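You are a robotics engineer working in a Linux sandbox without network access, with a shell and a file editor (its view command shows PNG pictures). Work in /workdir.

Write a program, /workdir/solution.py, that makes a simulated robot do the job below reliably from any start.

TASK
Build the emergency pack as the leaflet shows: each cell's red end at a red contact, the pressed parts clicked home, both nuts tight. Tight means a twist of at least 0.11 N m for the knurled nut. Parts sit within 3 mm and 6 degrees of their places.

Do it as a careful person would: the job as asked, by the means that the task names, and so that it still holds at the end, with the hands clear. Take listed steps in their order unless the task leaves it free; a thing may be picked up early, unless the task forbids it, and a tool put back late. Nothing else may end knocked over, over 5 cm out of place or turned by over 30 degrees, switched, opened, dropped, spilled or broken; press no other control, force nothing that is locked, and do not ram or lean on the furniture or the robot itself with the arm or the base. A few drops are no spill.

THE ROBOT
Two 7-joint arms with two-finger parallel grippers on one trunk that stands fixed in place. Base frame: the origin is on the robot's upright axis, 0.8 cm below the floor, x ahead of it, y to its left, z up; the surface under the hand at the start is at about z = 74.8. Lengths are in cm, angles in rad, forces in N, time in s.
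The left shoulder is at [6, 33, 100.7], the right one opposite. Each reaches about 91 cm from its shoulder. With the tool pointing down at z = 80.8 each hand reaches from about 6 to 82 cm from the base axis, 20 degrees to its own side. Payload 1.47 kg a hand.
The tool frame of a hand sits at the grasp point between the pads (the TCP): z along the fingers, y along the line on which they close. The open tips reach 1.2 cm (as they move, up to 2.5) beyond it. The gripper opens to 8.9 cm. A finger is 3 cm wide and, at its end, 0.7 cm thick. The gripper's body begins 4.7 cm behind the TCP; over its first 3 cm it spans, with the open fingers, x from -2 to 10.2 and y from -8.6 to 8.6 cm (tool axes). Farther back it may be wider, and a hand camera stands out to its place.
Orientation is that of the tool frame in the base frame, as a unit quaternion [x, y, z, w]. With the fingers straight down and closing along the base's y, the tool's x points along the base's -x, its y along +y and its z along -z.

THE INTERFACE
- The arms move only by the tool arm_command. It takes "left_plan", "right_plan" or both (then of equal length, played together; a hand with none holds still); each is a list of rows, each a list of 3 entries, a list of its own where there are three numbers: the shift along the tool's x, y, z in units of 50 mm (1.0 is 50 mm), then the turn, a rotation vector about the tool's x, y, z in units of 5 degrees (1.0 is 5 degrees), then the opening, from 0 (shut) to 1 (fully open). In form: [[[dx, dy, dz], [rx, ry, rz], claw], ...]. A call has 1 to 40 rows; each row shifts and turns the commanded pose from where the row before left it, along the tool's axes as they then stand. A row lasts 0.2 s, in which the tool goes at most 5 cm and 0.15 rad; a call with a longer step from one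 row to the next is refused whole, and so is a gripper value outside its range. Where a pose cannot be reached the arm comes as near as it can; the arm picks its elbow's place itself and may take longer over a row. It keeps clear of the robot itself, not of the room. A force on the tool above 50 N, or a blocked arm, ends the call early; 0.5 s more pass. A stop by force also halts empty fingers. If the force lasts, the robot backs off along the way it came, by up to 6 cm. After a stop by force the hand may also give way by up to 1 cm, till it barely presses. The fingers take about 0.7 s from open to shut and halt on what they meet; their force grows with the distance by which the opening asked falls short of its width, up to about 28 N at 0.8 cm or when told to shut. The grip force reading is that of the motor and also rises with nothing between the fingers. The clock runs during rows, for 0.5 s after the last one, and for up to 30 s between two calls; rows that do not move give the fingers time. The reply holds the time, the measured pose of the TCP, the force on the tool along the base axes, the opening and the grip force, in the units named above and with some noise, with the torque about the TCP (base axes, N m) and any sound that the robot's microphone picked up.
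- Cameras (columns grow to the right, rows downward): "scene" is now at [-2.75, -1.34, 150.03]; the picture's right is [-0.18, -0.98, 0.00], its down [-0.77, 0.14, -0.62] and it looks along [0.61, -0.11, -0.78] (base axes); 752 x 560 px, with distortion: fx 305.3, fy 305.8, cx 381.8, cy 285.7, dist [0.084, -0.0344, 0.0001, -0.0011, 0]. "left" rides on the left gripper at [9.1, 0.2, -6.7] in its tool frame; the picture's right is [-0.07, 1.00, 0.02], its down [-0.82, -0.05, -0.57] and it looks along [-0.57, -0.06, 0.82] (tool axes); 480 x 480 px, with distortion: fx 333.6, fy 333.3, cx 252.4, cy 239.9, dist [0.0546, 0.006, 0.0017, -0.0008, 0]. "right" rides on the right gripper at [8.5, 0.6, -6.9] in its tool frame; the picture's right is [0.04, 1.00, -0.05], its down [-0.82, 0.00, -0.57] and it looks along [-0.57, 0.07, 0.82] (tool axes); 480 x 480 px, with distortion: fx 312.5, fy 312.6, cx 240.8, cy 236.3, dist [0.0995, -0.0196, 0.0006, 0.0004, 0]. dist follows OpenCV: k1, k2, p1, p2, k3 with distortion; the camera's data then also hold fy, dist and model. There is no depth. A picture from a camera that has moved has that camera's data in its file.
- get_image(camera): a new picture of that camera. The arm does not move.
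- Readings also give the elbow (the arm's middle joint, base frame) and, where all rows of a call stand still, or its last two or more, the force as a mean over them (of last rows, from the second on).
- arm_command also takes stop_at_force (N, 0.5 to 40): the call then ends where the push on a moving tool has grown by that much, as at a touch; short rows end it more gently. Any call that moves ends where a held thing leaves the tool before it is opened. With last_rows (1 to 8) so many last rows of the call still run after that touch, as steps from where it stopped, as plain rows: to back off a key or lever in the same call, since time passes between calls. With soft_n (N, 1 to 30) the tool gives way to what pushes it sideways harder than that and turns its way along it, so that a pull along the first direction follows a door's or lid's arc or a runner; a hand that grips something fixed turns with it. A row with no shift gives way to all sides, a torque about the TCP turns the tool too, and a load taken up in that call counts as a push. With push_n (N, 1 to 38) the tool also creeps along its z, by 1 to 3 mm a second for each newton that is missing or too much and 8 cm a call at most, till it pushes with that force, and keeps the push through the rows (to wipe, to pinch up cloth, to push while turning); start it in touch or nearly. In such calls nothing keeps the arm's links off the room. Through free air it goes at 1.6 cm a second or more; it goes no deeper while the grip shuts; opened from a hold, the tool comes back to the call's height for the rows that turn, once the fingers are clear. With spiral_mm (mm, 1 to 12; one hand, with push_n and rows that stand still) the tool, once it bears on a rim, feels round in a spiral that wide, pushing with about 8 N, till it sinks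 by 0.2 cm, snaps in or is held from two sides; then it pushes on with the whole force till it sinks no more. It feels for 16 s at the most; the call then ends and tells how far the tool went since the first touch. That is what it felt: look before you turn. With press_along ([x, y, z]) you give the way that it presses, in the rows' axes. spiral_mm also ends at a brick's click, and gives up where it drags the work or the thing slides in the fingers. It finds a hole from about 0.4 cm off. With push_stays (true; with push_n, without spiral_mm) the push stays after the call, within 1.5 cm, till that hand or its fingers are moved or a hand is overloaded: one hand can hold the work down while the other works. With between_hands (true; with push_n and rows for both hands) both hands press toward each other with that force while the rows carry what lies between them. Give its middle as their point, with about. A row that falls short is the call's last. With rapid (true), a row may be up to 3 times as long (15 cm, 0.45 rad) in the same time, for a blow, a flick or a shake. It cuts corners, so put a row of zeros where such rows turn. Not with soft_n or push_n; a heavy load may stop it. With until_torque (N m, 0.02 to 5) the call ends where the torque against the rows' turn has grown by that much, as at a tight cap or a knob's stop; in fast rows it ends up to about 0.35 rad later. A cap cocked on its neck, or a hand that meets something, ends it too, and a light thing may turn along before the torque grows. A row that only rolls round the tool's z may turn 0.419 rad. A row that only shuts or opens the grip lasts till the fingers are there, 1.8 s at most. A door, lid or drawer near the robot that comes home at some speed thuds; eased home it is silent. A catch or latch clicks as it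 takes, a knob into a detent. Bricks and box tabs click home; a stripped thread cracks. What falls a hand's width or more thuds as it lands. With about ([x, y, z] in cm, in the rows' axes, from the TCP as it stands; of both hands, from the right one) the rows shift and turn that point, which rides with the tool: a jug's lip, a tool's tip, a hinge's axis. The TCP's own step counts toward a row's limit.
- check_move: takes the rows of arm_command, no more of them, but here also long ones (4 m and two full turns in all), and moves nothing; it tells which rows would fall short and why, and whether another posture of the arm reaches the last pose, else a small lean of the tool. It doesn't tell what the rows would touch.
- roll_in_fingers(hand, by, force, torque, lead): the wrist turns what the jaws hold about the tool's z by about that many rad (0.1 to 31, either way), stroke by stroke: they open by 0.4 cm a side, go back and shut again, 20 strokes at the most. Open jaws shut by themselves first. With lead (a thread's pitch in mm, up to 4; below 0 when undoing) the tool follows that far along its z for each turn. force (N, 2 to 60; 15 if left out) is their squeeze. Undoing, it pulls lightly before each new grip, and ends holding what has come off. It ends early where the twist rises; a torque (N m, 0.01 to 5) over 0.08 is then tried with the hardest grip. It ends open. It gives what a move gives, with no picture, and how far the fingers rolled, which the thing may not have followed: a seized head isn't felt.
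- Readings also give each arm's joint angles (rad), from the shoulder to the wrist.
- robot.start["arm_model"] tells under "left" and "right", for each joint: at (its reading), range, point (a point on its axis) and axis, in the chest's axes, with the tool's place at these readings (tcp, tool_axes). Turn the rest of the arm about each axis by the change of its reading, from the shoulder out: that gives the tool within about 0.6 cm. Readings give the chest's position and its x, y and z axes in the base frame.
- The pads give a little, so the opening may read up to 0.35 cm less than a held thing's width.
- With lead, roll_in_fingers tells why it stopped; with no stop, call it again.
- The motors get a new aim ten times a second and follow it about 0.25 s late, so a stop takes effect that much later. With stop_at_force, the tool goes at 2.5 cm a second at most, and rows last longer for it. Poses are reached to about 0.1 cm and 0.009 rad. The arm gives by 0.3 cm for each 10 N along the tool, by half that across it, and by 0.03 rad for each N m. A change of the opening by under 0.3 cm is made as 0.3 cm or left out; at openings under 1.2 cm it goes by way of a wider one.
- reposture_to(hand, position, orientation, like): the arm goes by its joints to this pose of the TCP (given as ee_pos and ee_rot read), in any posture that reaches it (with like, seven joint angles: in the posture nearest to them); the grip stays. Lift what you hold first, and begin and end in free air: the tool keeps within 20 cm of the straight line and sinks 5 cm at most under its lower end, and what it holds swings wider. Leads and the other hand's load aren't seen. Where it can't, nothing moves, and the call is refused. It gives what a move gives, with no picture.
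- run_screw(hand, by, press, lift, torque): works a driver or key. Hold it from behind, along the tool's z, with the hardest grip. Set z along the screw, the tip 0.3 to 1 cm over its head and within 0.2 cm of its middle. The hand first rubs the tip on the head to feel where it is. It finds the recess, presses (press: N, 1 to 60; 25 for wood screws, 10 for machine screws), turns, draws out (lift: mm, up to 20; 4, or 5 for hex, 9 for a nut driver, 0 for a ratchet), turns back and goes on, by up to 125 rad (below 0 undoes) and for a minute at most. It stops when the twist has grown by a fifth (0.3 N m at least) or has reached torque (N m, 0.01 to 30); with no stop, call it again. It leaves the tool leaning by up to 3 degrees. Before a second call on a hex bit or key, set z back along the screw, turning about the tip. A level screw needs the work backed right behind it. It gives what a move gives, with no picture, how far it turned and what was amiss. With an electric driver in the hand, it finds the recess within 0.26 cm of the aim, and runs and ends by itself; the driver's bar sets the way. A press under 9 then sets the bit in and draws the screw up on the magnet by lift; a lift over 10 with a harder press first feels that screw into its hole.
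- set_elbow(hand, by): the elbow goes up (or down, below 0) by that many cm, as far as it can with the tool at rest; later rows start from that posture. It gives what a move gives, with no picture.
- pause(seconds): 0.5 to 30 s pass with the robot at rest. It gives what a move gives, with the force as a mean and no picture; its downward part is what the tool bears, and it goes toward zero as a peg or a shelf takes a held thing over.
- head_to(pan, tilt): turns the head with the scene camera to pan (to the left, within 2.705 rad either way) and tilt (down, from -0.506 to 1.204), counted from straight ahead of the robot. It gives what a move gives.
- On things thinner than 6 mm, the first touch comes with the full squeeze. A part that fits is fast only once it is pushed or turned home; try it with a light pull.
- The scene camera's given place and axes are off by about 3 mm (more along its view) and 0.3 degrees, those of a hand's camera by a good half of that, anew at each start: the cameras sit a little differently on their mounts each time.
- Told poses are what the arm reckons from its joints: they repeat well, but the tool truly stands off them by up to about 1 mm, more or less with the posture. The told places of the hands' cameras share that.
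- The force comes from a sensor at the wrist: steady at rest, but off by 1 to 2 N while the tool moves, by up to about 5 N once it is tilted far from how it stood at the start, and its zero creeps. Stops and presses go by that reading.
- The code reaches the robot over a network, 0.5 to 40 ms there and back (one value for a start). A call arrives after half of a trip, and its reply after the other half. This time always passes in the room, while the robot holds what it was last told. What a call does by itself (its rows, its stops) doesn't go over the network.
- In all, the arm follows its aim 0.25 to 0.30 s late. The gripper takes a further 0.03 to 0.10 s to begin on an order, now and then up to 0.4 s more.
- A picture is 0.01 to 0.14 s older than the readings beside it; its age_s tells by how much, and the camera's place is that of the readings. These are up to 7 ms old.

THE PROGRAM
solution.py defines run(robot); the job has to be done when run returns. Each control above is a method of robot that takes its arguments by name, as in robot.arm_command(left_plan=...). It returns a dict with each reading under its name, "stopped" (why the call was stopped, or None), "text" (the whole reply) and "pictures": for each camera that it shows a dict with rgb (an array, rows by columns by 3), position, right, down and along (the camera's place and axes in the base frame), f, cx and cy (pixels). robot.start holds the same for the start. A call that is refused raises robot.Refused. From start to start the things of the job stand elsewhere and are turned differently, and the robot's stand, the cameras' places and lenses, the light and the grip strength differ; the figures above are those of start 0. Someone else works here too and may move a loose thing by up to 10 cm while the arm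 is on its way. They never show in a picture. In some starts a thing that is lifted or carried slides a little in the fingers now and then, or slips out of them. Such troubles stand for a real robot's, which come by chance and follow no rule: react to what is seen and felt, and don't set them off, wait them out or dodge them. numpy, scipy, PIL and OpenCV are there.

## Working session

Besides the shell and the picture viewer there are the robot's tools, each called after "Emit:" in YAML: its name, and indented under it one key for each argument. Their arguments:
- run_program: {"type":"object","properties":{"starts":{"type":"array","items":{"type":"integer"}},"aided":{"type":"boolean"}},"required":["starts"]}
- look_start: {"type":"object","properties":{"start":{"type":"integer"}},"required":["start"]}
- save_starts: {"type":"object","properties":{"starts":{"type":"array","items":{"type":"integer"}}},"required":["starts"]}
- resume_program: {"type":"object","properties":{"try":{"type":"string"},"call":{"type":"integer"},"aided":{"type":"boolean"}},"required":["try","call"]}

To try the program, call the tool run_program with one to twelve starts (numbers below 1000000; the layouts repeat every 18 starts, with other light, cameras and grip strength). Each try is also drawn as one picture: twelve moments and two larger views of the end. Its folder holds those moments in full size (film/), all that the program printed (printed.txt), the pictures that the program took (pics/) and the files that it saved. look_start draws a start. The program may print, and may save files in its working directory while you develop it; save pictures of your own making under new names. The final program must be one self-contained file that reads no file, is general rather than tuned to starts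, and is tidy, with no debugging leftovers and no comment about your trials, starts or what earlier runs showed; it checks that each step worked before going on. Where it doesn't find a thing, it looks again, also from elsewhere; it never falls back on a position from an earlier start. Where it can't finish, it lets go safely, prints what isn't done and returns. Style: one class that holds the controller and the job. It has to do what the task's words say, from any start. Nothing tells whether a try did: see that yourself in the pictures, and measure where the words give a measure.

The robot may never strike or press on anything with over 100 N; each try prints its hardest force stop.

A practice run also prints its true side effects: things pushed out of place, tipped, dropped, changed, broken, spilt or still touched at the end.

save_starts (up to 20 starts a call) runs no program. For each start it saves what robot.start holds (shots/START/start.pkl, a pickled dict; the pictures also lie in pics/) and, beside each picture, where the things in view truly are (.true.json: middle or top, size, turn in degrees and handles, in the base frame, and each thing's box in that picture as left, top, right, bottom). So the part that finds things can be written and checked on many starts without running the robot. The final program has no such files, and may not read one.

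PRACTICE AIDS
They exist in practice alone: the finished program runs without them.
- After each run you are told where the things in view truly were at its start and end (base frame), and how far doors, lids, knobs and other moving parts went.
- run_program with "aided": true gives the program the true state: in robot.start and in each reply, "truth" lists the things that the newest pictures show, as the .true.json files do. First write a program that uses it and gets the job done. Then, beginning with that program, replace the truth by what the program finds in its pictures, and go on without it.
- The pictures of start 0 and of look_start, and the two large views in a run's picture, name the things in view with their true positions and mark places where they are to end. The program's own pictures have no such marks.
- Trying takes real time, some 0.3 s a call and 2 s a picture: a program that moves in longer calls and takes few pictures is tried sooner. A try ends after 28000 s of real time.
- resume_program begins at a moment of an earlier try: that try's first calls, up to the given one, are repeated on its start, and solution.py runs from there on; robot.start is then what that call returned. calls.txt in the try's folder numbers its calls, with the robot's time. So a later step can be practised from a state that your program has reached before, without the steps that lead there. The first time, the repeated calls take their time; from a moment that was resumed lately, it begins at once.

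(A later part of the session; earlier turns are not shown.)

```bash
cd /workdir && cat src/d_plan.py
```

```text
    # ------------------------------------------------------------------------------------------------------ planning

    def stance(self, hand, tool, width, gape, obstacles):
        """The posture for a grip of that width, if the hand can come down there with its fingers that much wider."""
        points = np.r_[hand_points(round(width + gape, 1)), hand_points(round(width + 0.5, 1))]
        posture = self.posture(hand, tool) if distance(obstacles, carry(tool, points)).min() > 0.15 else None
        if posture is None or self.posture(hand, above(tool, HOVER + 1), posture) is None:
            return None
        return posture if self.clearance(hand, posture, points[:1], obstacles) > 0.15 else None

    def failed_twice(self, hand, tool):
        """Whether taking a thing with the hand about there has come to nothing twice in this step."""
        return sum(plan.hand == hand and near(plan.source @ plan.grip, tool, 3, 20) for plan in self.failed) > 1

    def seat_grips(self, thing, seat):
        """The grips from above with which a thing can be put in its seat, each with its hand and posture there."""
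        kind, goal, obstacles = KINDS[thing.name], self.chassis @ seat, self.obstacles(thing, pack=False)
        reach = {hand: norm(self.outward(hand, goal)) for hand in HANDS}
        for hand, side in product([hand for hand in HANDS if reach[hand] <= max(69, min(reach.values()))], (0, 180)):
            grip = top_grip(kind, side)
            if (posture := self.stance(hand, goal @ grip, kind.size[1], 1, obstacles)) is not None:
                yield hand, grip, posture

    def plan_mounting(self, thing, seat):
        """How one hand can take a thing from above straight to its seat, or None."""
        kind, obstacles, plans = KINDS[thing.name], self.obstacles(thing), []
        if angle(thing.pose[:3, 2], UP) > 2 or thing.pose[2, 3] > self.table + 1.6:
            return None
        spins = range(0, 360, kind.repeats or 30)
        for (hand, grip, end), spin, gape in product(self.seat_grips(thing, seat), spins, GAPES):
            source = thing.pose @ turn("z", spin)
            start = self.stance(hand, source @ grip, kind.size[1], gape, obstacles)
            if start is not None and not self.failed_twice(hand, source @ grip):
                cost = (abs(start - end).max() + 3 * min(abs(start - self.joints(hand)).max(), 0.7) - 3 * gape
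                        + 0.15 * norm(self.outward(hand, self.chassis @ seat)))
                plans.append(Record(thing=thing, hand=hand, source=source, grip=grip, width=kind.size[1], gape=gape,
                                    seat=seat, cost=cost))
        return min(plans, key=lambda plan: plan.cost, default=None)

    @staticmethod
    def pad_place(heights, floor):
        """Where on the pads the middle of a part is held best, as across, depth from the tips and firmness.

        heights: for each lean of the tool in which the part is on the table, how high its middle is then.
        """
        across, depth = np.linspace(-1.5, 1.5, 61), 0.6
        for lean, height in heights.items():
            sine, cosine = -np.sin(np.radians(lean)), np.cos(np.radians(lean))
            depth = np.minimum(depth, (height - floor - 1.55 * abs(sine) + across * sine) / cosine)
        firmness = np.minimum(depth, 1.55 - abs(across)) - 0.01 * abs(across)
        return across[firmness.argmax()], depth[firmness.argmax()], firmness.max()

    @staticmethod
    def needs_relay(thing):
        """Whether a thing lies overturned and is too long for one hand to tip it upright."""
        return bool(KINDS[thing.name].size[0] > FULL_OPENING and thing.pose[2, 2] < 0.7)

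    def grips(self, thing):
        """Ways to hold a thing to carry it, or to roll it a quarter turn toward upright, each with its cost.

        A thing that leans is taken with the hand leaning like it, or else less, so that the pads straighten it.
        """
        kind, relayed = KINDS[thing.name], self.needs_relay(thing)
        low, high = kind.model.points.min(0), kind.model.points.max(0)
        hold, size = (kind.hold, kind.size) if thing.pose[2, 2] > 0.7 else ((low + high) / 2, high - low)
        level = levelled(thing.pose, hold)
        sources = [level] if near(level, thing.pose, 1, 3, hold) else [thing.pose, level]
        floors, least = (0.12, 0.4, 0.8, 1.1), -0.1
        if relayed:
            sources.insert(1, levelled(thing.pose, hold, 0.5))
            floors, least = (1.1, 1.7, 2.2, 2.7), -1
        for spin, roll in product(np.arange(0, 360, 7.5), (0,) if relayed else (0, -90, 90)):
            local = inv(stand(level, hold) @ turn("z", spin)) @ level
            skew = 0 if kind.repeats == 0 and abs(level[2, 2]) > 0.5 else abs((spin + 45) % 90 - 45)
            (length, width, _), gain = abs(local[:3, :3]) @ size, (turn("y", roll) @ local)[2, 2] - local[2, 2]
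            if width > 7 or (roll and gain < 0.5) or (skew and (roll or relayed)):
                continue
            heights = {tilt: -lowest(kind.model, turn("y", tilt) @ local) for tilt in (0, TIPPING * roll)}
            slides = (0, -0.17, 0.17, -0.33, 0.33)[relayed:] if length > 6.4 else (0,)
            for lean, floor in product(LEANS, floors):
                across, depth, firmness = self.pad_place({lean + tilt: heights[tilt] for tilt in heights}, floor)
                if abs(lean + TIPPING * roll) > max(LEANS) + 1 or firmness < least:
                    continue
                grip = inv(local) @ turn("y", lean) @ DOWN @ shift(-across, 0, depth - tip_depth(width))
                cost = abs(lean) / 100 + np.sqrt(skew) / 6 + floor / 10 - firmness - 2 * gain
                for (rank, source), slide, gape in product(enumerate(sources), slides, GAPES):
                    yield Record(thing=thing, source=source, local=local, grip=shift(slide * kind.size[0]) @ grip,
                                 width=width, gape=gape, roll=roll, seat=None, way=(spin, lean, slide, rank),
                                 cost=cost + 0.3 * rank + abs(slide) - 0.4 * gape)

    def free_spots(self, thing, seat):
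        """Places on the table with room round them and in straight reach of a hand that also reaches the seat."""
        hand = min(HANDS, key=lambda hand: norm(self.outward(hand, self.chassis @ seat)))
        spots = carry(self.chassis, list(product(range(-30, 31, 3), range(-28, -5, 3), [0])))
        spots[:, 2] = self.table
        room = distance(self.obstacles(thing, floor=-9), spots + 0.3 * UP) - KINDS[thing.name].size.min() / 2
        reach = norm((spots - self.arms[hand].points[0])[:, :2], axis=1)
        cost = norm(spots[:, :2] - (46, 0), axis=1) - 5 * np.minimum(room, 6) + self.random.uniform(0, 4, len(spots))
        return [spots[k] for k in np.argsort(cost) if room[k] > 2.5 and 38 < reach[k] < 67]

    def plan_moving(self, thing, seat):
        """How a hand can put a thing on a free spot, tipping it toward upright on the way if it can, or None."""
        shape, obstacles, spots = KINDS[thing.name].model, self.obstacles(thing), self.free_spots(thing, seat)
        plans, ruled_out = [Record(**vars(grip), hand=hand) for grip in self.grips(thing) for hand in HANDS], set()
        for plan in plans:
            there = np.allclose(self.arms[plan.hand].aim[:3, :3], (plan.source @ plan.grip)[:3, :3], atol=0.12)
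            plan.cost += 0.001 * norm(self.outward(plan.hand, plan.source)) - 0.15 * there
        for plan in sorted(plans, key=lambda plan: plan.cost):
            tool, open_hand = plan.source @ plan.grip, hand_points(round(plan.width + plan.gape, 1))
            way = plan.hand, plan.way
            if way in ruled_out or self.failed_twice(plan.hand, tool) or self.posture(plan.hand, tool) is None:
                ruled_out.add(way)
            elif distance(shape.body, carry(plan.grip, open_hand)).min() > 0.1:
                start = self.stance(plan.hand, tool, plan.width, plan.gape, obstacles)
                if start is not None and any(self.plan_landing(plan, start, spot, obstacles) for spot in spots[:25]):
                    return plan
        return None

    def plan_landing(self, plan, start, spot, obstacles):
        """Adds to a plan the poses in which the thing is let go and comes to rest at the spot, if it can be."""
        kind, things, options = KINDS[plan.thing.name], self.obstacles(plan.thing, floor=-9), []
        for yaw in range(0, 360, 30):
            goal, result = (self.resting(kind, frame(spot) @ turn("z", yaw) @ turn("y", tilt) @ plan.local)
                            for tilt in (TIPPING * plan.roll, plan.roll))
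            if (room := distance(things, carry(goal, kind.model.points[:100])).min()) > 2:
                end = self.stance(plan.hand, goal @ plan.grip, plan.width, GAPES[0], obstacles)
                options += [] if end is None else [(norm(end - start) - 0.5 * min(room, 5), goal, result)]
        if options:
            _, plan.goal, plan.result = min(options, key=lambda option: option[0])
        return bool(options)

    def plan_relay(self, plan, seat):
        """How the other hand can take the held thing over by its top, in the air, and stand it on a free spot."""
        thing, kind, relays = plan.thing, KINDS[plan.thing.name], []
        giver = body([carry(plan.grip, solid) for solid in fingers(plan.width + GAPES[0]) + PALM])
        grips = [shift(x) @ top_grip(kind, yaw) for x in (-8, -3, 3, 8) for yaw in (0, 180)]
        grips = [grip for grip in grips if distance(giver, carry(grip, hand_points(kind.size[1] + GAPES[0]))).min() > 1]
        for grip, pitch, roll in product(grips, range(0, 360, 45), range(0, 360, 30)):
            meeting = MEETING @ turn("y", pitch) @ turn("x", roll)
            tools = {plan.hand: meeting @ plan.grip, OTHER[plan.hand]: meeting @ grip}
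            if (facing := min(tools["right"][1, 2], -tools["left"][1, 2])) > 0.2:
                postures = [self.posture(hand, tools[hand] @ back) for back in (np.eye(4), WITHDRAWN) for hand in tools]
                if all(posture is not None for posture in postures):
                    cost = abs(postures[0] - self.joints(plan.hand)).max() + abs(grip[0, 3]) - 9 * facing
                    relays.append(Record(thing=thing, hand=OTHER[plan.hand], grip=grip, width=kind.size[1], roll=0,
                                         local=frame(-kind.hold), meeting=meeting, start=postures[1], cost=cost))
        for relay, spot in product(sorted(relays, key=lambda relay: relay.cost), self.free_spots(thing, seat)[:25]):
            if self.plan_landing(relay, relay.start, spot, self.obstacles(thing)):
                relay.source = relay.goal
                return relay
        raise RuntimeError("the hands cannot meet to turn it over")

    def plan_clearing(self, thing, seat, place, possible):
        """How to move off the loose part near a place that keeps something from being possible, or None."""
        def gap(other):
            return distance(KINDS[other.name].model.body, carry(inv(other.pose) @ place, [UP]))[0]

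        loose = self.loose
        others = sorted((other for other in loose if other is not thing), key=gap)
        for count in range(min(3, len(others)) + 1):
            self.loose = others[count:]
            found, self.loose = possible(), loose
            if found:
                return self.plan_moving(others[count - 1], seat) if count else None
        return None

    def plan(self, thing, seat):
        """The next move on a thing's way to its seat."""
        plan = (self.plan_mounting(thing, seat)
                or self.plan_clearing(thing, seat, self.chassis @ seat, lambda: any(self.seat_grips(thing, seat)))
                or self.plan_moving(thing, seat)
                or self.plan_clearing(thing, seat, thing.pose, lambda: self.plan_moving(thing, seat)))
        if plan is None:
            self.failed = []
            self.forget(thing)
            raise RuntimeError("no hand can take it where it lies")
        return plan

    def resting(self, kind, pose):
        return shift(z=self.table - lowest(kind.model, pose)) @ pose
```

```bash
cd /workdir && cat src/e_job.py
```

```text
    # ----------------------------------------------------------------------------------------------------- the bench

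    def overview(self):
        """Views of the whole bench from high up; from other places each time."""
        views, self.overviews = [], self.overviews + 1
        for hand, y in SURVEY_LINES:
            aside = frame(self.random.uniform((-4, -2, -3), (1, 7, 0)) * (self.overviews > 1))
            for x, lean in ((62, 0), (66, 35)):
                self.travel(hand, aside @ shift(x, y, 108) @ turn("y", -lean) @ turn("z", 180) @ DOWN)
                if self.arms[hand].claw < 1:
                    self.set_fingers(hand, FULL_OPENING)
                views.append(self.look(hand))
        return views

    def learn_bench(self):
        """Sets up the cameras and finds the jig, the leaflet, the tray and the parts."""
        starts = {hand: self.make_view(hand, self.robot.start["pictures"][hand]) for hand in HANDS}
        for hand in reversed(HANDS):
            self.swing(hand, np.r_[self.posture(hand, PARKED[hand])[:6], self.joints(hand)[6]])
        for _ in range(3):
            views = self.overview()
            for hand in HANDS:
                self.calibrate(hand, [view for view in views[1::2] if view.hand == hand] + [starts[hand]])
                self.arms[hand].gains = None
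            views = [self.make_view(view.hand, view.picture) for view in views]
            chassis = self.find("chassis", views, (np.eye(4), ((40, 85), (-35, 35))), ROUGH_TABLE_HEIGHT, doubt=1)
            if chassis.score < FOUND:
                continue
            self.chassis, self.table = chassis.pose, chassis.pose[2, 3] - JIG_HEIGHT
            plain = self.without(views, self.chassis, CHASSIS)
            leaflet, tray = (self.find(name, plain, (self.chassis, BENCH), self.table) for name in ("leaflet", "tray"))
            if leaflet.score > FOUND:
                self.leaflet, self.tray = leaflet, tray if tray.score > FOUND else None
                self.align_hands()
                return self.find_parts(views)
        raise RuntimeError("the jig and the leaflet were not found")

    def align_hands(self):
        """Takes the table's height, and how far the hands disagree about places, from close views of the jig."""
        places = {}
        for hand, x, side in (("left", -6, 0), ("right", 6, 180)):
            hover = self.chassis @ shift(x, 0, 10) @ turn("z", side) @ DOWN
            outward = self.outward(hand, hover)
            self.sight_pack(hand, frame(outward * min(68 / norm(outward) - 1, 0)) @ hover, doubt=0.3)
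            places[hand] = self.chassis[:3, 3].copy()
        self.chassis[:3, 3] = sum(places.values()) / 2
        self.table = self.chassis[2, 3] - JIG_HEIGHT
        for hand, arm in self.arms.items():
            self.offsets[hand] = self.chassis[:3, 3] - places[hand]
            arm.aim = frame(self.offsets[hand]) @ arm.aim

    def blank(self, views, things):
        """The views without the pack, the leaflet and these things."""
        views = self.without(views, self.chassis, self.pack_pieces())
        views = self.without(views, self.leaflet.pose, [("white", LEAFLET_FOOT)])
        views = [self.past(view, "leaflet", self.leaflet.pose) for view in views]
        for thing in filter(None, things):
            views = self.without(views, thing.pose, KINDS[thing.name].model.pieces)
        return views

    def find_parts(self, views):
        """Finds the parts that are still to be mounted, passing over doubtful matches that have led to nothing."""
        misleading = [thing for thing in self.tried if thing.score < SURE]
        views, self.loose = self.blank(views, [self.tray, *misleading]), []
        for name in sorted((name for name, _ in STEPS[len(self.mounted):]), key=SEARCH_ORDER.index):
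            thing = self.find_part(name, views, (self.chassis, BENCH), SURE)
            if thing.score > FOUND:
                self.loose.append(thing)
                views = self.without(views, thing.pose, KINDS[name].model.pieces)

    def two_views(self, hand, hover, offsets):
        """Looks from beside a pose, at the first of these offsets that has room, then from the pose itself."""
        views, room, posture = [], self.free_air(hand), self.posture(hand, hover)
        for ahead, aside in offsets:
            pose = frame(ahead * np.cross(UP, hover[:3, 1]) + aside * hover[:3, 1] + UP) @ hover
            other = self.posture(hand, pose, posture)
            if other is not None and room(other) > 1 and (posture is None or abs(other - posture).max() < 1):
                self.travel(hand, pose)
                views.append(self.look(hand))
                break
        self.travel(hand, hover)
        return [*views, self.look(hand)]

    def sight_pack(self, hand, hover, doubt=0.003):
        """Hovers over the chassis and finds it anew, as this hand has it before it; returns the view from there."""
        load = self.arms[hand].load
        aside = 6 + (KINDS[load.thing.name].size[0] / 6 if load else 0)
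        aside = np.copysign(aside, carry(inv(hover), self.arms[hand].aim[:3, 3])[1])
        views = self.two_views(hand, hover, ((0, aside), (0, -aside)))
        whole_view = views[-1]
        if load:
            views = [self.past(view, load.thing.name, view.tool @ inv(load.grip)) for view in views]
        resting = shift(z=self.table + JIG_HEIGHT - self.chassis[2, 3]) @ self.chassis
        pack = model(self.pack_pieces(), 0.3)
        pose, support = self.refine_widely(pack, resting, views, (0.3, 0.3, doubt, 0.01, 0.01, 0.5))
        if support < 0.3:
            raise RuntimeError("the chassis is not seen where it was")
        self.chassis = levelled(pose, np.zeros(3))
        return whole_view

    def inspect(self, plan):
        """Hovers over a planned grip and takes the thing's pose from close by; of many looks, the best one counts."""
        thing, kind, hover = plan.thing, KINDS[plan.thing.name], above(plan.source @ plan.grip, HOVER)
        self.set_fingers(plan.hand, plan.width + plan.gape)
        views = self.two_views(plan.hand, hover, ((max(kind.size[0] / 2 - 6.2, -5), 0), *AROUND))
        views = self.blank(views, [other for other in self.loose if other is not thing])
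        for span in (3, 12):
            area = frame(carry(thing.pose, kind.hold)), [(-span, span)] * 2
            seen = self.find_part(thing.name, views, area, 0.8, belief=thing)
            if seen.score > SURE:
                moved = norm(carry(seen.pose - thing.pose, kind.model.middle)) > 0.7
                if moved or thing.close_looks < 2 or seen.merit > thing.merit:
                    thing.pose, thing.score, thing.merit = seen.pose, seen.score, seen.merit
                thing.close_looks += 1
                return
        self.forget(thing)
        raise RuntimeError("it is not where it was seen")

    # ------------------------------------------------------------------------------------------------------ handling

    def take(self, plan):
        """Comes down round a thing and shuts the fingers on it."""
        hand, arm, tool = plan.hand, self.arms[plan.hand], plan.source @ plan.grip
        arm.claw, plan.thing.close_looks = min((plan.width + plan.gape) / FULL_OPENING, 1.0), 0
        self.glide(hand, above(tool, HOVER - 1))
        if self.feel(hand, tool, step=0.25, force=4):
            if arm.aim[2, 3] > tool[2, 3] + 0.3:
                raise RuntimeError("the fingers met something on their way down")
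            self.rise(hand, 0.1)
        self.set_fingers(hand, 0)
        least = KINDS[plan.thing.name].size.min() if plan.seat is None else plan.width
        if not least - 0.35 < self.opening(hand) < plan.width + 0.25:
            self.set_fingers(hand, max(self.opening(hand), plan.width) + 1)
            raise RuntimeError("the fingers did not close on it")
        x, _, z = carry(inv(tool), self.pose(hand)[:3, 3])
        plan.grip, arm.load = plan.grip @ shift(x, 0, z), plan

    def rise(self, hand, height=HOVER):
        self.glide(hand, above(self.arms[hand].aim, height), step=1.0)

    def let_go(self, plan, gape):
        self.arms[plan.hand].load = None
        self.set_fingers(plan.hand, max(self.opening(plan.hand), plan.width) + gape)
        self.rise(plan.hand)

    def set_down(self, plan, goal, result):
        """Lowers the held thing toward a pose till it touches, and leaves it there."""
        tool = goal @ plan.grip
        self.travel(plan.hand, above(tool, HOVER))
        if not self.feel(plan.hand, above(tool, 0.8), step=0.3, force=4):
            self.feel(plan.hand, above(tool, -0.8))
        plan.thing.pose = result
        self.let_go(plan, GAPES[0])

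    def hand_over(self, plan, relay):
        """Passes the held thing to the other hand."""
        tool = relay.meeting @ relay.grip
        self.set_fingers(relay.hand, relay.width + GAPES[0])
        self.travel(plan.hand, relay.meeting @ plan.grip)
        self.swing(relay.hand, self.posture(relay.hand, tool @ WITHDRAWN))
        self.glide(relay.hand, tool, step=0.7)
        self.set_fingers(relay.hand, 0)
        keeper, leaver = (relay, plan) if abs(self.opening(relay.hand) - relay.width) < 0.4 else (plan, relay)
        self.arms[keeper.hand].load, self.arms[leaver.hand].load = keeper, None
        self.set_fingers(leaver.hand, leaver.width + GAPES[0])
        self.glide(leaver.hand, self.arms[leaver.hand].aim @ WITHDRAWN, step=0.7)
        self.swing(leaver.hand, self.posture(leaver.hand, PARKED[leaver.hand]))
        if keeper is plan:
            raise RuntimeError("the other hand did not get hold of it")

    def put_aside(self, plan, seat):
        """Carries the thing just gripped to a free spot."""
        self.rise(plan.hand)
        if self.needs_relay(plan.thing):
            plan.source = plan.goal    # where it is left if the hands fail to pass it on
            relay = self.plan_relay(plan, seat)
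            self.hand_over(plan, relay)
            plan = relay
        self.set_down(plan, plan.goal, plan.result)

    def in_hand(self, plan, view, expected):
        """The pose of the held thing in the frame of the tool, or None if it is not near the expected one."""
        kind = KINDS[plan.thing.name]
        x, _, z = carry(expected, kind.hold) - self.arms[plan.hand].camera_mount[:3, 3]
        along_sight = view.tool @ turn("y", np.degrees(np.arctan2(x, z)))
        pose, support = self.refine(kind.model, view.tool @ expected, [view], (0.3, 0.03, 0.005, 0.3, 2, 0.3),
                                    axes=along_sight[:3, :3], reaches=(8, 6, 4, 3, 2, 2))
        return inv(view.tool) @ pose if support > 0.3 else None

    def mount(self, plan):
        """Carries the part just gripped to its seat and makes it fast there."""
        hand, kind = plan.hand, KINDS[plan.thing.name]
        taken = self.in_hand(plan, self.look(hand), inv(plan.grip))
        if taken is None or not near(taken, inv(plan.grip), 0.3, 7, kind.hold):
            self.let_go(plan, plan.gape)
            raise RuntimeError("it does not lie in the fingers as planned")
        self.rise(hand)
        view = self.sight_pack(hand, shift(z=max(kind.lead + 1.5, 3.8)) @ self.chassis @ plan.seat @ plan.grip)
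        held = self.in_hand(plan, view, taken)
        if held is None or norm(carry(held - taken, kind.model.points), axis=1).mean() > 0.11:
            raise RuntimeError("it slid in the fingers")
        clicks = self.clicks
        self.insert(plan)
        tight = plan.thing.name == "nut" and self.tighten(hand)
        if kind.push and self.clicks == clicks:
            self.press(hand, self.chassis @ plan.seat @ plan.grip, kind.push)
        plan.thing.pose = self.chassis @ plan.seat
        self.let_go(plan, 1)
        if kind.push == FIRM_PUSH and self.clicks == clicks:
            self.press_with_tips(plan)
            if self.clicks == clicks:
                raise RuntimeError("it did not click home")
        if plan.thing.name == "nut" and not tight:
            raise RuntimeError("it did not come tight")
        if not self.seen_seated(plan):
            if not tight and self.clicks == clicks:
                raise RuntimeError("it is not seen in its seat")
            print(f"{plan.thing.name}: it is fast, but not clearly seen in its seat")

    def insert(self, plan):
        """Lowers the held part into its seat; if it is caught, it is tried round the spot where it went deepest."""
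        hand, arm, kind = plan.hand, self.arms[plan.hand], KINDS[plan.thing.name]
        spots, best_spot, least_height = list(PROBES), (0, 0), np.inf
        while spots:
            spot = spots.pop(norm(np.subtract(spots, best_spot) * (1, 1.2), axis=1).argmin())
            home = self.chassis @ plan.seat @ shift(*spot) @ plan.grip
            self.glide(hand, shift(z=kind.lead) @ home, step=0.7, still=1)
            arm.aim = frame((self.pose(hand) - arm.aim)[:3, 3] * (0.4, 0.4, 0)) @ arm.aim    # touches make it drift
            if not self.feel(hand, shift(z=-0.5) @ home):
                break
            height = self.pose(hand)[2, 3] - home[2, 3]
            if height < kind.seated:
                return
            if height < least_height - 0.06:
                best_spot, least_height = spot, height
            self.rise(hand, 0.4)
        raise RuntimeError("it does not find its way into its seat")

    def press(self, hand, home, most):
        """Pushes down by small steps, giving way to the sides, till a click or that force; then takes the load off."""
        arm, clicks, outward = self.arms[hand], self.clicks, self.outward(hand, home)
        touch, downward = arm.aim, -UP - 0.35 * outward / norm(outward)    # under load the arm bends outward
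        for _ in range(30):
            force = self.force(hand)
            if force[2] > (10 if self.clicks > clicks else most) or self.pose(hand)[2, 3] < home[2, 3] - 0.35:
                break
            step = 0.2 if force[2] < most - 5 else 0.1
            self.glide(hand, frame(step * downward + 0.02 * force * [1, 1, 0]) @ arm.aim, still=2)
        self.glide(hand, shift(z=self.pose(hand)[2, 3] - touch[2, 3]) @ touch, step=0.4)

    def press_with_tips(self, plan):
        """Presses a part home from above, where the grip was too weak for it."""
        hand, kind = plan.hand, KINDS[plan.thing.name]
        opening = 2 if plan.thing.name == "hood" else 0
        top = self.chassis @ plan.seat @ frame(kind.hold + UP * (kind.size[2] / 2 + tip_depth(opening)))
        homes = [top @ turn("z", yaw) @ DOWN for yaw in (-90, 90, 0, 180)]
        obstacles = self.obstacles(plan.thing, pack=False)
        home = next((home for home in homes if self.stance(hand, home, opening, 0, obstacles) is not None), None)
        if home is None:
            raise RuntimeError("there is no room to press it home")
        self.set_fingers(hand, opening)
        self.travel(hand, shift(z=HOVER) @ home)
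        if not self.feel(hand, shift(z=kind.seated + 0.3) @ home, step=0.3, force=4):
            self.feel(hand, shift(z=-0.4) @ home)
            self.press(hand, home, kind.push)
        self.rise(hand)

    def tighten(self, hand):
        """Runs the held nut down its stud till the twist is there; undoes it again if it jams on the way."""
        self.arms[hand].load, rolled = None, 0
        for _ in range(6):
            stopped = self.order(hand, None, self.robot.roll_in_fingers, hand=hand, by=25, force=30, torque=NUT_TWIST,
                                 lead=NUT_PITCH)
            rolled += self.readings["fingers rolled"]
            if stopped and "torque asked for" in stopped:
                if rolled / (2 * np.pi) * NUT_PITCH > 0.75 * NUT_THREAD:
                    return True
                self.order(hand, None, self.robot.roll_in_fingers, hand=hand, by=-rolled - 2, force=40, lead=-NUT_PITCH)
                break
        return False

    def seen_seated(self, plan):
        shape, view, seat = KINDS[plan.thing.name].model, self.look(plan.hand), self.chassis @ plan.seat
        pose, support = self.refine_widely(shape, seat, [view], (0.3, 0.3, 0.03, 0.1, 0.1, 4))
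        return support > 0.3 and near(pose, seat, 0.3, 6)

    # ------------------------------------------------------------------------------------------------------- the job

    def choose(self, name):
        """The loose part for a step; of two alike, one that fell on the pack, else the left one, as the seats go."""
        if len(self.loose) + len(self.mounted) < len(STEPS):
            self.find_parts(self.overview())
        things = [thing for thing in self.loose if thing.name == name]
        if not things:
            self.tried = []
            raise RuntimeError("it is not to be seen on the bench")
        pack = body([carry(self.chassis, solid) for _, solid in self.pack_pieces()])
        return max(things, key=lambda thing: (distance(pack, thing.pose[None, :3, 3])[0] < 1, thing.pose[1, 3]))

    def bring_home(self, thing, seat):
        """Looks at a thing and moves it, as often as it takes to have it in its seat."""
        plan = self.plan(thing, seat)
        try:
            for _ in range(10):
                self.inspect(plan)
                plan = self.plan(thing, seat)
                if near(self.arms[plan.hand].aim, above(plan.source @ plan.grip, HOVER), 1.6, 16):
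                    self.take(plan)
                    if plan.seat is not None:
                        return self.mount(plan)
                    self.put_aside(plan, seat)
                    plan = self.plan(thing, seat)
            raise RuntimeError("it does not come to lie so that it can be mounted")
        except RuntimeError:
            self.failed.append(plan)
            raise

    def free_hands(self):
        """Lifts the hands off the work and puts back what they hold."""
        for hand, arm in self.arms.items():
            if arm.aim[2, 3] < self.table + 10:
                self.rise(hand, min(HOVER, self.table + 11 - arm.aim[2, 3]))
            if arm.load:
                self.set_down(arm.load, arm.load.source, arm.load.source)

    def do_step(self, name, seat):
        for _ in range(12):
            try:
                self.free_hands()
                thing = self.choose(name)
                self.tried.append(thing)
                self.bring_home(thing, seat)
            except (RuntimeError, self.robot.Refused) as trouble:
                print(f"{name}: {trouble}")
            else:
                self.forget(thing)
                self.mounted.append((name, seat))
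                self.tried, self.failed = [], []
                return
        raise RuntimeError(f"the {name} could not be mounted")

    def build(self):
        try:
            self.learn_bench()
            for name, seat in STEPS:
                self.do_step(name, seat)
            print("The pack is built.")
        except (RuntimeError, self.robot.Refused) as trouble:
            print(f"Stopped: {trouble}. Not done: {', '.join(name for name, _ in STEPS[len(self.mounted):])}.")
        try:
            self.free_hands()
            for hand in sorted(HANDS, key=lambda hand: self.arms[hand].aim[2, 3]):
                self.travel(hand, PARKED[hand])
        except (RuntimeError, self.robot.Refused) as trouble:
            print(f"The hands could not be drawn back: {trouble}.")


def run(robot):
    PackBuilder(robot).build()
```

```bash
cd /workdir && cat dev/hood.py dev/flip.py; ls runs | tail -15; cat runs/028_start5/printed.txt; cut -c1-260 runs/028_start5/log.txt | tail -70
```

```text
class Drop(Dev):
    """lets the hood fall over the pack a few times"""
    drops=0
    def sight_pack(s,hand,hover,*a,**k):
        arm=s.arms[hand]
        if not hasattr(s,'rng'): s.rng=np.random.default_rng(int(s.robot.start['pictures']['left']['rgb'].astype(int).sum())+SALT)
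        if arm.load and arm.load.thing.name=='hood' and s.drops<DROPS:
            plan=arm.load
            d=s.chassis[:3,:3]@s.rng.uniform((-3,-4,0),(3,3,4))
            s.travel(hand,frame(d)@hover@turn('z',s.rng.normal()*10)); s.drops+=1; arm.load=None; s.set_fingers(hand,s.opening(hand)+1); s.forget(plan.thing)
            s.glide(hand,shift(z=3)@arm.aim,still=10); s.what='dropped '+plan.thing.name; s.look(hand)
            s.log('DROP',plan.thing.name,[(carry(inv(s.chassis),t['centre']),t['tilt']) for t in s.truth if t['name']==TN.get(plan.thing.name,plan.thing.name)])
            plan.hand=None; s.failed=[]
            raise RuntimeError('dropped on purpose')
        return super().sight_pack(hand,hover,*a,**k)
    def hand_over(s,plan,relay):
        s.log(' RELAY',plan.hand,relay.meeting[:3,0],relay.grip[0,3]); s.what='relay'
        super().hand_over(plan,relay); s.log(' RELAYED',s.opening(relay.hand)); s.what='take'
    def set_fingers(s,hand,opening):
        super().set_fingers(hand,opening)
        if s.what=='relay' and opening==0: s.log('  both',s.opening(hand),s.force(hand),s.force(OTHER[hand])); s.robot.get_image(camera='scene'); s.calls+=1
    def do_step(s,name,seat):
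        if name=='button': raise RuntimeError('enough')
        super().do_step(name,seat)
SALT,DROPS=0,3
def run(robot):
    b=Drop(robot); b.build(); b.log('end',len(b.mounted),'real %.0f'%(time.time()-b.t0))
DROPS=0
def run(robot):
    b=Drop(robot); b.learn_bench(); th=b.choose('hood'); seat=STEPS[6][1]
    b.inspect(b.plan(th,seat)); th.pose=th.pose@shift(z=1.5)@turn('x',180)@shift(z=-1.5)
    try:
        p=b.plan_moving(th,seat); b.set_fingers(p.hand,p.width+p.gape); b.travel(p.hand,above(p.source@p.grip,HOVER)); b.take(p); b.put_aside(p,seat)
        b.forget(th); STEPS[:]=[STEPS[6],*STEPS[:6],*STEPS[7:]]; b.do_step('hood',seat)
    except (RuntimeError,robot.Refused) as e: print('STOP',e)
    b.log('end')
025_start85
025_start86
025_start87
027_start15
027_start9
028_start0
028_start1
028_start10
028_start12
028_start13
028_start3
028_start4
028_start5
028_start6
028_start8
hood: dropped on purpose
hood: stopped in row 5 (right hand): the force on the tool passed its limit at 70 N (the readings are from after the stop); the commanded pose is now the measured one
hood: stopped in row 3 (right hand): the arm was blocked (hand on something outside); the commanded pose is now the measured one
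hood: stopped in row 3 (right hand): the arm was blocked (hand on something outside); the commanded pose is now the measured one
hood: the hands cannot meet to turn it over
hood: the hands cannot meet to turn it over
hood: stopped (right hand): the arm was blocked (forearm on something outside); the commanded pose is now the measured one
Traceback (most recent call last):
  File "solution.py", line 1558, in run
    b=Drop(robot); b.build(); b.log('end',len(b.mounted),'real %.0f'%(time.time()-b.t0))
                   ~~~~~~~^^
  File "solution.py", line 1435, in build
    self.do_step(name, seat)
    ~~~~~~~~~~~~^^^^^^^^^^^^
  File "solution.py", line 1555, in do_step
    super().do_step(name,seat)
    ~~~~~~~~~~~~~~~^^^^^^^^^^^
  File "solution.py", line 1421, in do_step
    self.bring_home(thing, seat)
    ~~~~~~~~~~~~~~~^^^^^^^^^^^^^
  File "solution.py", line 1528, in bring_home
    try: super().bring_home(thing,seat)
         ~~~~~~~~~~~~~~~~~~^^^^^^^^^^^^
  File "solution.py", line 1394, in bring_home
    self.inspect(plan)
    ~~~~~~~~~~~~^^^^^^
  File "solution.py", line 1497, in inspect
    try: super().inspect(plan)
         ~~~~~~~~~~~~~~~^^^^^^
  File "solution.py", line 1198, in inspect
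    seen = self.find_part(thing.name, views, area, 0.8, belief=thing)
  File "solution.py", line 863, in find_part
    return self.trace([thing, fallen, belief or thing], views, ground)
           ~~~~~~~~~~^^^^^^^^^^^^^^^^^^^^^^^^^^^^^^^^^^^^^^^^^^^^^^^^^
TypeError: 'list' object is not callable
501/74 t766    | hardest press of base, trunk or arm so far: 51 N / stops so far: 3, the hardest at 70 N [-0.5 -0.3  0.6] w 5.53 z 78.76
502/74 t768    | hardest press of base, trunk or arm so far: 51 N / stops so far: 3, the hardest at 70 N [-0.3 -0.3  0.7] w 5.53 z 83.73
503/74 t769    | hardest press of base, trunk or arm so far: 51 N / stops so far: 3, the hardest at 70 N [-0.6 -0.3  0.8] w 5.53 z 83.70
504/74 t769    | hardest press of base, trunk or arm so far: 51 N / stops so far: 3, the hardest at 70 N [-0.7 -0.6  0.6] w 5.53 z 85.70
505/74 t771    | hardest press of base, trunk or arm so far: 51 N / stops so far: 3, the hardest at 70 N [-0.5 -0.4  1.1] w 5.53 z 85.71
506/74 t772    | hardest press of base, trunk or arm so far: 51 N / stops so far: 3, the hardest at 70 N [-0.6 -0.5  0.8] w 5.53 z 84.87
508/75 t773    | hardest press of base, trunk or arm so far: 51 N / stops so far: 3, the hardest at 70 N [-0.6 -0.3  0.7] w 5.53 z 83.84
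509/76 t773  inspect hood right (41.84,0.64,77.00 yaw 89.7 tilt 90.0) d 0.2 sc [0.89] err [ 0.07  0.04 -0.01] tyaw -90.0 ttilt 90
510/76 t776    | hardest press of base, trunk or arm so far: 51 N / stops so far: 3, the hardest at 70 N [-0.8  0.   0.3] w 5.47 z 132.05
511/76 t776    | hardest press of base, trunk or arm so far: 51 N / stops so far: 3, the hardest at 70 N [-0.5 -0.3  0.7] w 5.53 z 85.69
512/76 t779    | hardest press of base, trunk or arm so far: 51 N / stops so far: 3, the hardest at 70 N [-0.4 -0.1  0.7] w 5.53 z 111.41
513/76 t782    | hardest press of base, trunk or arm so far: 51 N / stops so far: 3, the hardest at 70 N [-0.2 -0.6  0.2] w 5.53 z 132.01
514/76 t783    | hardest press of base, trunk or arm so far: 51 N / stops so far: 3, the hardest at 70 N [-0.5 -0.2  1. ] w 5.53 z 132.01
515/76 t784    | hardest press of base, trunk or arm so far: 51 N / stops so far: 3, the hardest at 70 N [-0.5 -0.2 -0.4] w 5.47 z 112.67
516/76 t786    | hardest press of base, trunk or arm so far: 51 N / stops so far: 3, the hardest at 70 N [-0.5  0.4 -0.4] w 5.47 z 85.71
517/76 t787    | hardest press of base, trunk or arm so far: 51 N / stops so far: 3, the hardest at 70 N [-0.9  0.1 -0.2] w 5.47 z 84.80
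519/77 t788    | hardest press of base, trunk or arm so far: 51 N / stops so far: 3, the hardest at 70 N [-0.9 -0.1  0.2] w 5.47 z 83.85
520/78 t788  inspect hood left (41.77,0.72,77.01 yaw 89.9 tilt 89.9) d 0.1 sc [0.94] err [0.01 0.12 0.01] tyaw -90.0 ttilt 90
521/78 t790    | hardest press of base, trunk or arm so far: 51 N / stops so far: 3, the hardest at 70 N [-1.2  0.1 -0.1] w 5.47 z 82.90
522/78 t794    | hardest press of base, trunk or arm so far: 51 N / stops so far: 3, the hardest at 70 N [-0.7 -0.2  0. ] w 5.47 z 78.76
523/78 t796    | hardest press of base, trunk or arm so far: 51 N / stops so far: 3, the hardest at 70 N [-0.7  0.2 -0.4] w 2.92 z 78.78
523/78 t796  take left move [ 0.    0.   -0.17  0.  ] roll 0 to (41.73,0.47,77.01 yaw 90.0 tilt 90.0) gape 1.8 w 2.92/3.70 g 27.8 off [ 0.05 -0.    0.06] [ 2.03 -0.02  0.68 -0.79]
524/78 t797    | hardest press of base, trunk or arm so far: 51 N / stops so far: 3, the hardest at 70 N [-0.9 -0.2 -0.4] w 2.92 z 83.79
524/78 t797  RELAY left [-0.71  0.   -0.71] 3.0
525/78 t799    | hardest press of base, trunk or arm so far: 51 N / stops so far: 3, the hardest at 70 N [-0.7 -0.4  0.5] w 6.4 z 132.01
526/78 t801    | hardest press of base, trunk or arm so far: 51 N / stops so far: 3, the hardest at 70 N [-0.5  0.4 -0.9] w 2.92 z 95.68
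527/78 t802    | hardest press of base, trunk or arm so far: 51 N / stops so far: 3, the hardest at 70 N [-1.1  0.5 -0.5] w 2.92 z 90.66
528/78 t804    | hardest press of base, trunk or arm so far: 51 N / stops so far: 3, the hardest at 70 N [-0.7  0.2 -0.6] w 2.92 z 89.20
529/78 t805    | hardest press of base, trunk or arm so far: 51 N / stops so far: 3, the hardest at 70 N [-0.7  0.2 -0.4] w 2.92 z 90.77
530/78 t807    | hardest press of base, trunk or arm so far: 51 N / stops so far: 3, the hardest at 70 N [-0.8  0.1 -0.2] w 2.92 z 93.90
531/78 t808    | hardest press of base, trunk or arm so far: 51 N / stops so far: 3, the hardest at 70 N [-0.7 -0.4  0.4] w 2.92 z 96.99
532/78 t809    | hardest press of base, trunk or arm so far: 51 N / stops so far: 3, the hardest at 70 N [-0.5 -0.4  0.1] w 2.92 z 96.98
533/78 t811    | hardest press of base, trunk or arm so far: 51 N / stops so far: 3, the hardest at 70 N [-0.7 -0.7  0.5] w 6.4 z 111.74
533/78 t811    | REFUSED it found no way there; nothing moved False [0.09 0.62 0.04 1.04 0.79 2.36 0.28] [0.13 1.62 0.   0.77 1.61 2.53 1.5 ]
534/78 t813    | hardest press of base, trunk or arm so far: 51 N / stops so far: 3, the hardest at 70 N [-0.3 -0.4  0.7] w 6.4 z 106.22
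535/78 t814    | hardest press of base, trunk or arm so far: 51 N / stops so far: 3, the hardest at 70 N [-0.4 -4.3  5.1] w 6.4 z 100.31
535/78 t814    OFF right (-0.23,0.02,-0.03 yaw -0.4 tilt 0.0) [0.11 1.12 0.01 0.9  1.21 2.45 0.89]
535/78 t814    | REFUSED it found no way there; nothing moved False [0.11 1.12 0.01 0.9  1.21 2.45 0.89] [0.12 1.37 0.01 0.84 1.4  2.48 1.19]
536/78 t814    | hardest press of base, trunk or arm so far: 51 N / stops so far: 3, the hardest at 70 N [ 0.5 -2.5  1.2] w 6.45 z 98.75
537/78 t815    | hardest press of base, trunk or arm so far: 51 N / stops so far: 3, the hardest at 70 N [-0.4 -1.9  0.8] w 6.4 z 96.99
538/78 t816    | hardest press of base, trunk or arm so far: 51 N / stops so far: 3, the hardest at 70 N [-0.4 -0.9  0.2] w 6.4 z 95.23
539/78 t817    | hardest press of base, trunk or arm so far: 51 N / stops so far: 3, the hardest at 70 N [-0.8 -0.7  0.6] w 6.4 z 93.34
540/78 t818    | the right forearm leant on something, up to 33 N / hardest press of base, trunk or arm so far: 51 N / stops so far: 4, the hardest at 70 N / stopped (right hand): the arm was blocked (forearm on something outside); the commanded pose is now th
540/78 t818 TROUBLE hood stopped (right hand): the arm was blocked (forearm on something outside); the commanded pose is now the measured one
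541/78 t820    | the right forearm leant on something, up to 6 N / hardest press of base, trunk or arm so far: 51 N / stops so far: 4, the hardest at 70 N [-0.4 -0.4  0. ] w 6.4 z 113.28
542/78 t822    | hardest press of base, trunk or arm so far: 51 N / stops so far: 4, the hardest at 70 N [-0.5 -0.4  0.9] w 6.4 z 132.08
543/78 t823    | hardest press of base, trunk or arm so far: 51 N / stops so far: 4, the hardest at 70 N [-0.4 -0.4  0.4] w 6.4 z 132.02
544/78 t825    | hardest press of base, trunk or arm so far: 51 N / stops so far: 4, the hardest at 70 N [-0.5  0.2 -0.1] w 2.48 z 93.19
545/78 t826    | hardest press of base, trunk or arm so far: 51 N / stops so far: 4, the hardest at 70 N [-0.6  0.1 -0.1] w 2.48 z 90.03
546/78 t828    | hardest press of base, trunk or arm so far: 51 N / stops so far: 4, the hardest at 70 N [-0.9  0.2 -0.4] w 2.48 z 88.75
547/78 t829    | hardest press of base, trunk or arm so far: 51 N / stops so far: 4, the hardest at 70 N [-0.2 -0.3 -0.1] w 2.48 z 90.46
548/78 t831    | hardest press of base, trunk or arm so far: 51 N / stops so far: 4, the hardest at 70 N [-0.6  0.  -0.2] w 2.48 z 95.66
549/78 t833    | hardest press of base, trunk or arm so far: 51 N / stops so far: 4, the hardest at 70 N [-1.   0.1 -0.5] w 2.48 z 83.62
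550/78 t836    | hardest press of base, trunk or arm so far: 51 N / stops so far: 4, the hardest at 70 N [-1.1  0.  -0.2] w 2.48 z 80.15
550/78 t836    touch 0.57 above aim [-1.1  0.  -0.2]
551/78 t838    | hardest press of base, trunk or arm so far: 51 N / stops so far: 4, the hardest at 70 N [-0.8  0.   0.2] w 5.53 z 80.16
552/78 t840    | hardest press of base, trunk or arm so far: 51 N / stops so far: 4, the hardest at 70 N [-1.1  0.2 -0.4] w 5.53 z 85.13
553/78 t841    | hardest press of base, trunk or arm so far: 51 N / stops so far: 4, the hardest at 70 N [-1.1  0.3 -0.2] w 5.53 z 85.13
554/78 t842    | hardest press of base, trunk or arm so far: 51 N / stops so far: 4, the hardest at 70 N [-0.6  0.2 -0.2] w 5.53 z 84.81
556/79 t844    | hardest press of base, trunk or arm so far: 51 N / stops so far: 4, the hardest at 70 N [-0.6  0.4  0.1] w 5.53 z 83.82
557/80 t844  inspect hood left (43.02,-0.22,78.31 yaw -106.8 tilt 162.0) d 2.0 sc [0.97] err [0.08 0.01 0.72] tyaw -107.0 ttilt 162
558/80 t846    | hardest press of base, trunk or arm so far: 51 N / stops so far: 4, the hardest at 70 N [-0.8 -0.4  0.5] w 6.4 z 132.01
559/80 t847    | hardest press of base, trunk or arm so far: 51 N / stops so far: 4, the hardest at 70 N [-1.1  0.4  0.3] w 5.53 z 85.67
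560/80 t849    | hardest press of base, trunk or arm so far: 51 N / stops so far: 4, the hardest at 70 N [-0.9  0.3  0.2] w 5.53 z 111.95
561/80 t852    | hardest press of base, trunk or arm so far: 51 N / stops so far: 4, the hardest at 70 N [-1.1 -0.2 -0.1] w 5.53 z 131.96
562/80 t854    | hardest press of base, trunk or arm so far: 51 N / stops so far: 4, the hardest at 70 N [-0.6 -0.1  0.4] w 5.53 z 132.00
563/80 t856    | hardest press of base, trunk or arm so far: 51 N / stops so far: 4, the hardest at 70 N [-0.4  0.3  0.5] w 6.4 z 85.77
564/80 t857    | hardest press of base, trunk or arm so far: 51 N / stops so far: 4, the hardest at 70 N [-0.7 -0.3  0.5] w 6.4 z 84.23
566/81 t858    | hardest press of base, trunk or arm so far: 51 N / stops so far: 4, the hardest at 70 N [-0.6 -0.3  0.4] w 6.4 z 83.22
567/82 t858  inspect hood right (43.02,-0.22,78.31 yaw -106.8 tilt 162.0) d 0.0 sc [-0.77] err [0.08 0.01 0.72] tyaw -107.0 ttilt 162
```

```bash
cd /workdir && sed 's/hardest press of base, trunk or arm so far: [0-9]* N//; s/stops so far: [0-9]*, the hardest at [0-9]* N//' runs/028_start5/log.txt | grep -v '|  */* *\[' | awk '/DROP/{f=1} f' | cut -c1-250 | head -50; ls runs/028_start5 runs/028_start5/pics | head -30
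```

```text
355/56 t535 DROP hood [(array([1.83, 8.09, 1.67]), 90)]
355/56 t535 TROUBLE hood dropped on purpose
381/62 t566 parts hood0.87[68. -7.] cover0.98[ 61. -43.] cover0.96[ 48. -22.] butto0.94[80. 14.] nut0.91[ 75. -13.] nut0.91[ 72. -28.]
391/64 t590  inspect hood right (68.33,-6.75,77.01 yaw 86.0 tilt 90.0) d 0.1 sc [0.86] err [-0.28  0.04  0.02] tyaw -94.0 ttilt 90
394/64 t597  take right move [ 0.    0.   -0.17  0.  ] roll 0 to (44.72,0.19,77.01 yaw 90.0 tilt 90.0) gape 1.8 w 2.92/3.70 g 27.7 off [0.01 0.   0.05] [1.18 0.   1.03 1.97]
395/64 t598  RELAY right [0.71 0.   0.71] 3.0
398/64 t603    |  / stopped in row 5 (right hand): the force on the tool passed its limit at 70 N (the readings are from after the stop); the commanded pose is now the measured one [-1.2 -1.2  2.6] w 2.92 z 80.46
398/64 t603 TROUBLE hood stopped in row 5 (right hand): the force on the tool passed its limit at 70 N (the readings are from after the stop); the commanded pose is now the measured one
405/64 t614    touch 2.45 above aim [-0.4 -0.4  0.9]
412/66 t621  inspect hood right (45.07,-0.34,77.00 yaw 90.8 tilt 90.0) d 0.6 sc [0.91] err [-0.06 -0.02  0.  ] tyaw -89.0 ttilt 90
415/66 t628  take right move [ 0.    0.   -0.17  0.  ] roll 0 to (44.44,-2.80,77.01 yaw 90.0 tilt 90.0) gape 1.8 w 2.95/3.70 g 27.6 off [0.11 0.   0.08] [ 2.12 -0.04  0.64  2.19]
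416/66 t630  RELAY right [0.71 0.   0.71] 8.0
420/66 t636    OFF right (0.20,-0.09,-0.07 yaw -0.2 tilt 0.3) [0.3  0.64 0.2  1.8  0.52 1.42 1.84]
423/66 t641    | the right wrist leant on something, up to 53 N /  /  / stopped in row 3 (right hand): the arm was blocked (hand on something outside); the commanded pose is now the measured one [-0.1 -0.5 -0.4] w 2.92 z 90.17
423/66 t641 TROUBLE hood stopped in row 3 (right hand): the arm was blocked (hand on something outside); the commanded pose is now the measured one
434/66 t662    touch 0.76 above aim [-0.6 -0.2  0. ]
441/68 t669  inspect hood right (44.73,-2.88,77.00 yaw 90.0 tilt 90.0) d 0.3 sc [0.97] err [ 0.08 -0.08  0.01] tyaw -90.0 ttilt 90
448/70 t677  inspect hood right (44.73,-2.83,77.00 yaw 90.0 tilt 90.0) d 0.1 sc [0.86] err [ 0.08 -0.03  0.  ] tyaw -90.0 ttilt 90
451/70 t684  take right move [ 0.    0.   -0.17  0.  ] roll 0 to (44.72,0.19,77.01 yaw 90.0 tilt 90.0) gape 1.8 w 2.95/3.70 g 28.3 off [-0.    0.    0.06] [ 2.19 -0.04  0.62  2.17]
452/70 t686  RELAY right [0.71 0.   0.71] 3.0
459/70 t696    | the right wrist leant on something, up to 14 N /  /  / stopped in row 3 (right hand): the arm was blocked (hand on something outside); the commanded pose is now the measured one [-0.1 -0.3  0.2] w 2.92 z 88.39
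459/70 t696 TROUBLE hood stopped in row 3 (right hand): the arm was blocked (hand on something outside); the commanded pose is now the measured one
470/70 t716    touch 0.82 above aim [-0.1  0.3  0.8]
477/72 t723  inspect hood right (44.84,0.19,77.00 yaw 90.0 tilt 90.0) d 0.1 sc [0.98] err [-0.01 -0.01  0.  ] tyaw -90.0 ttilt 90
480/72 t730  take right move [0.   0.   0.17 0.  ] roll 0 to (44.72,0.19,77.01 yaw 90.0 tilt 90.0) gape 1.8 w 2.92/3.70 g 28.3 off [-0.15  0.    0.08] [ 1.9  -0.21  0.74  2.45]
481/72 t732 TROUBLE hood the hands cannot meet to turn it over
485/72 t740    touch 0.78 above aim [-0.5  0.   0.3]
492/74 t747  inspect hood right (44.86,0.40,77.00 yaw 89.8 tilt 90.0) d 0.3 sc [0.92] err [-0.01 -0.01  0.02] tyaw -90.0 ttilt 90
495/74 t754  take right move [0.   0.   0.17 0.  ] roll 0 to (41.73,0.47,77.01 yaw 90.0 tilt 90.0) gape 1.8 w 2.95/3.70 g 27.8 off [-0.12  0.    0.04] [ 1.89 -0.2   0.74  2.45]
496/74 t756 TROUBLE hood the hands cannot meet to turn it over
500/74 t765    touch 0.76 above aim [-0.1 -0.4  0.1]
509/76 t773  inspect hood right (41.84,0.64,77.00 yaw 89.7 tilt 90.0) d 0.2 sc [0.89] err [ 0.07  0.04 -0.01] tyaw -90.0 ttilt 90
520/78 t788  inspect hood left (41.77,0.72,77.01 yaw 89.9 tilt 89.9) d 0.1 sc [0.94] err [0.01 0.12 0.01] tyaw -90.0 ttilt 90
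523/78 t796  take left move [ 0.    0.   -0.17  0.  ] roll 0 to (41.73,0.47,77.01 yaw 90.0 tilt 90.0) gape 1.8 w 2.92/3.70 g 27.8 off [ 0.05 -0.    0.06] [ 2.03 -0.02  0.68 -0.79]
524/78 t797  RELAY left [-0.71  0.   -0.71] 3.0
533/78 t811    | REFUSED it found no way there; nothing moved False [0.09 0.62 0.04 1.04 0.79 2.36 0.28] [0.13 1.62 0.   0.77 1.61 2.53 1.5 ]
535/78 t814    OFF right (-0.23,0.02,-0.03 yaw -0.4 tilt 0.0) [0.11 1.12 0.01 0.9  1.21 2.45 0.89]
535/78 t814    | REFUSED it found no way there; nothing moved False [0.11 1.12 0.01 0.9  1.21 2.45 0.89] [0.12 1.37 0.01 0.84 1.4  2.48 1.19]
540/78 t818    | the right forearm leant on something, up to 33 N /  /  / stopped (right hand): the arm was blocked (forearm on something outside); the commanded pose is now the measured one [-0.5  0.   1.3] w 6.4 z 90.99
540/78 t818 TROUBLE hood stopped (right hand): the arm was blocked (forearm on something outside); the commanded pose is now the measured one
541/78 t820    | the right forearm leant on something, up to 6 N /  /  [-0.4 -0.4  0. ] w 6.4 z 113.28
550/78 t836    touch 0.57 above aim [-1.1  0.  -0.2]
557/80 t844  inspect hood left (43.02,-0.22,78.31 yaw -106.8 tilt 162.0) d 2.0 sc [0.97] err [0.08 0.01 0.72] tyaw -107.0 ttilt 162
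567/82 t858  inspect hood right (43.02,-0.22,78.31 yaw -106.8 tilt 162.0) d 0.0 sc [-0.77] err [0.08 0.01 0.72] tyaw -107.0 ttilt 162
runs/028_start5:
calls.txt
film
film.png
log.txt
pics
printed.txt
shots.pkls
solution.py
world1.pkl
world2.pkl

runs/028_start5/pics:
000_left.json
000_left.png
000_right.json
000_right.png
000_scene.json
000_scene.png
012_right.json
012_right.png
016_right.json
016_right.png
023_left.json
023_left.png
027_left.json
027_left.png
032_left.json
032_left.png
035_left.json
```

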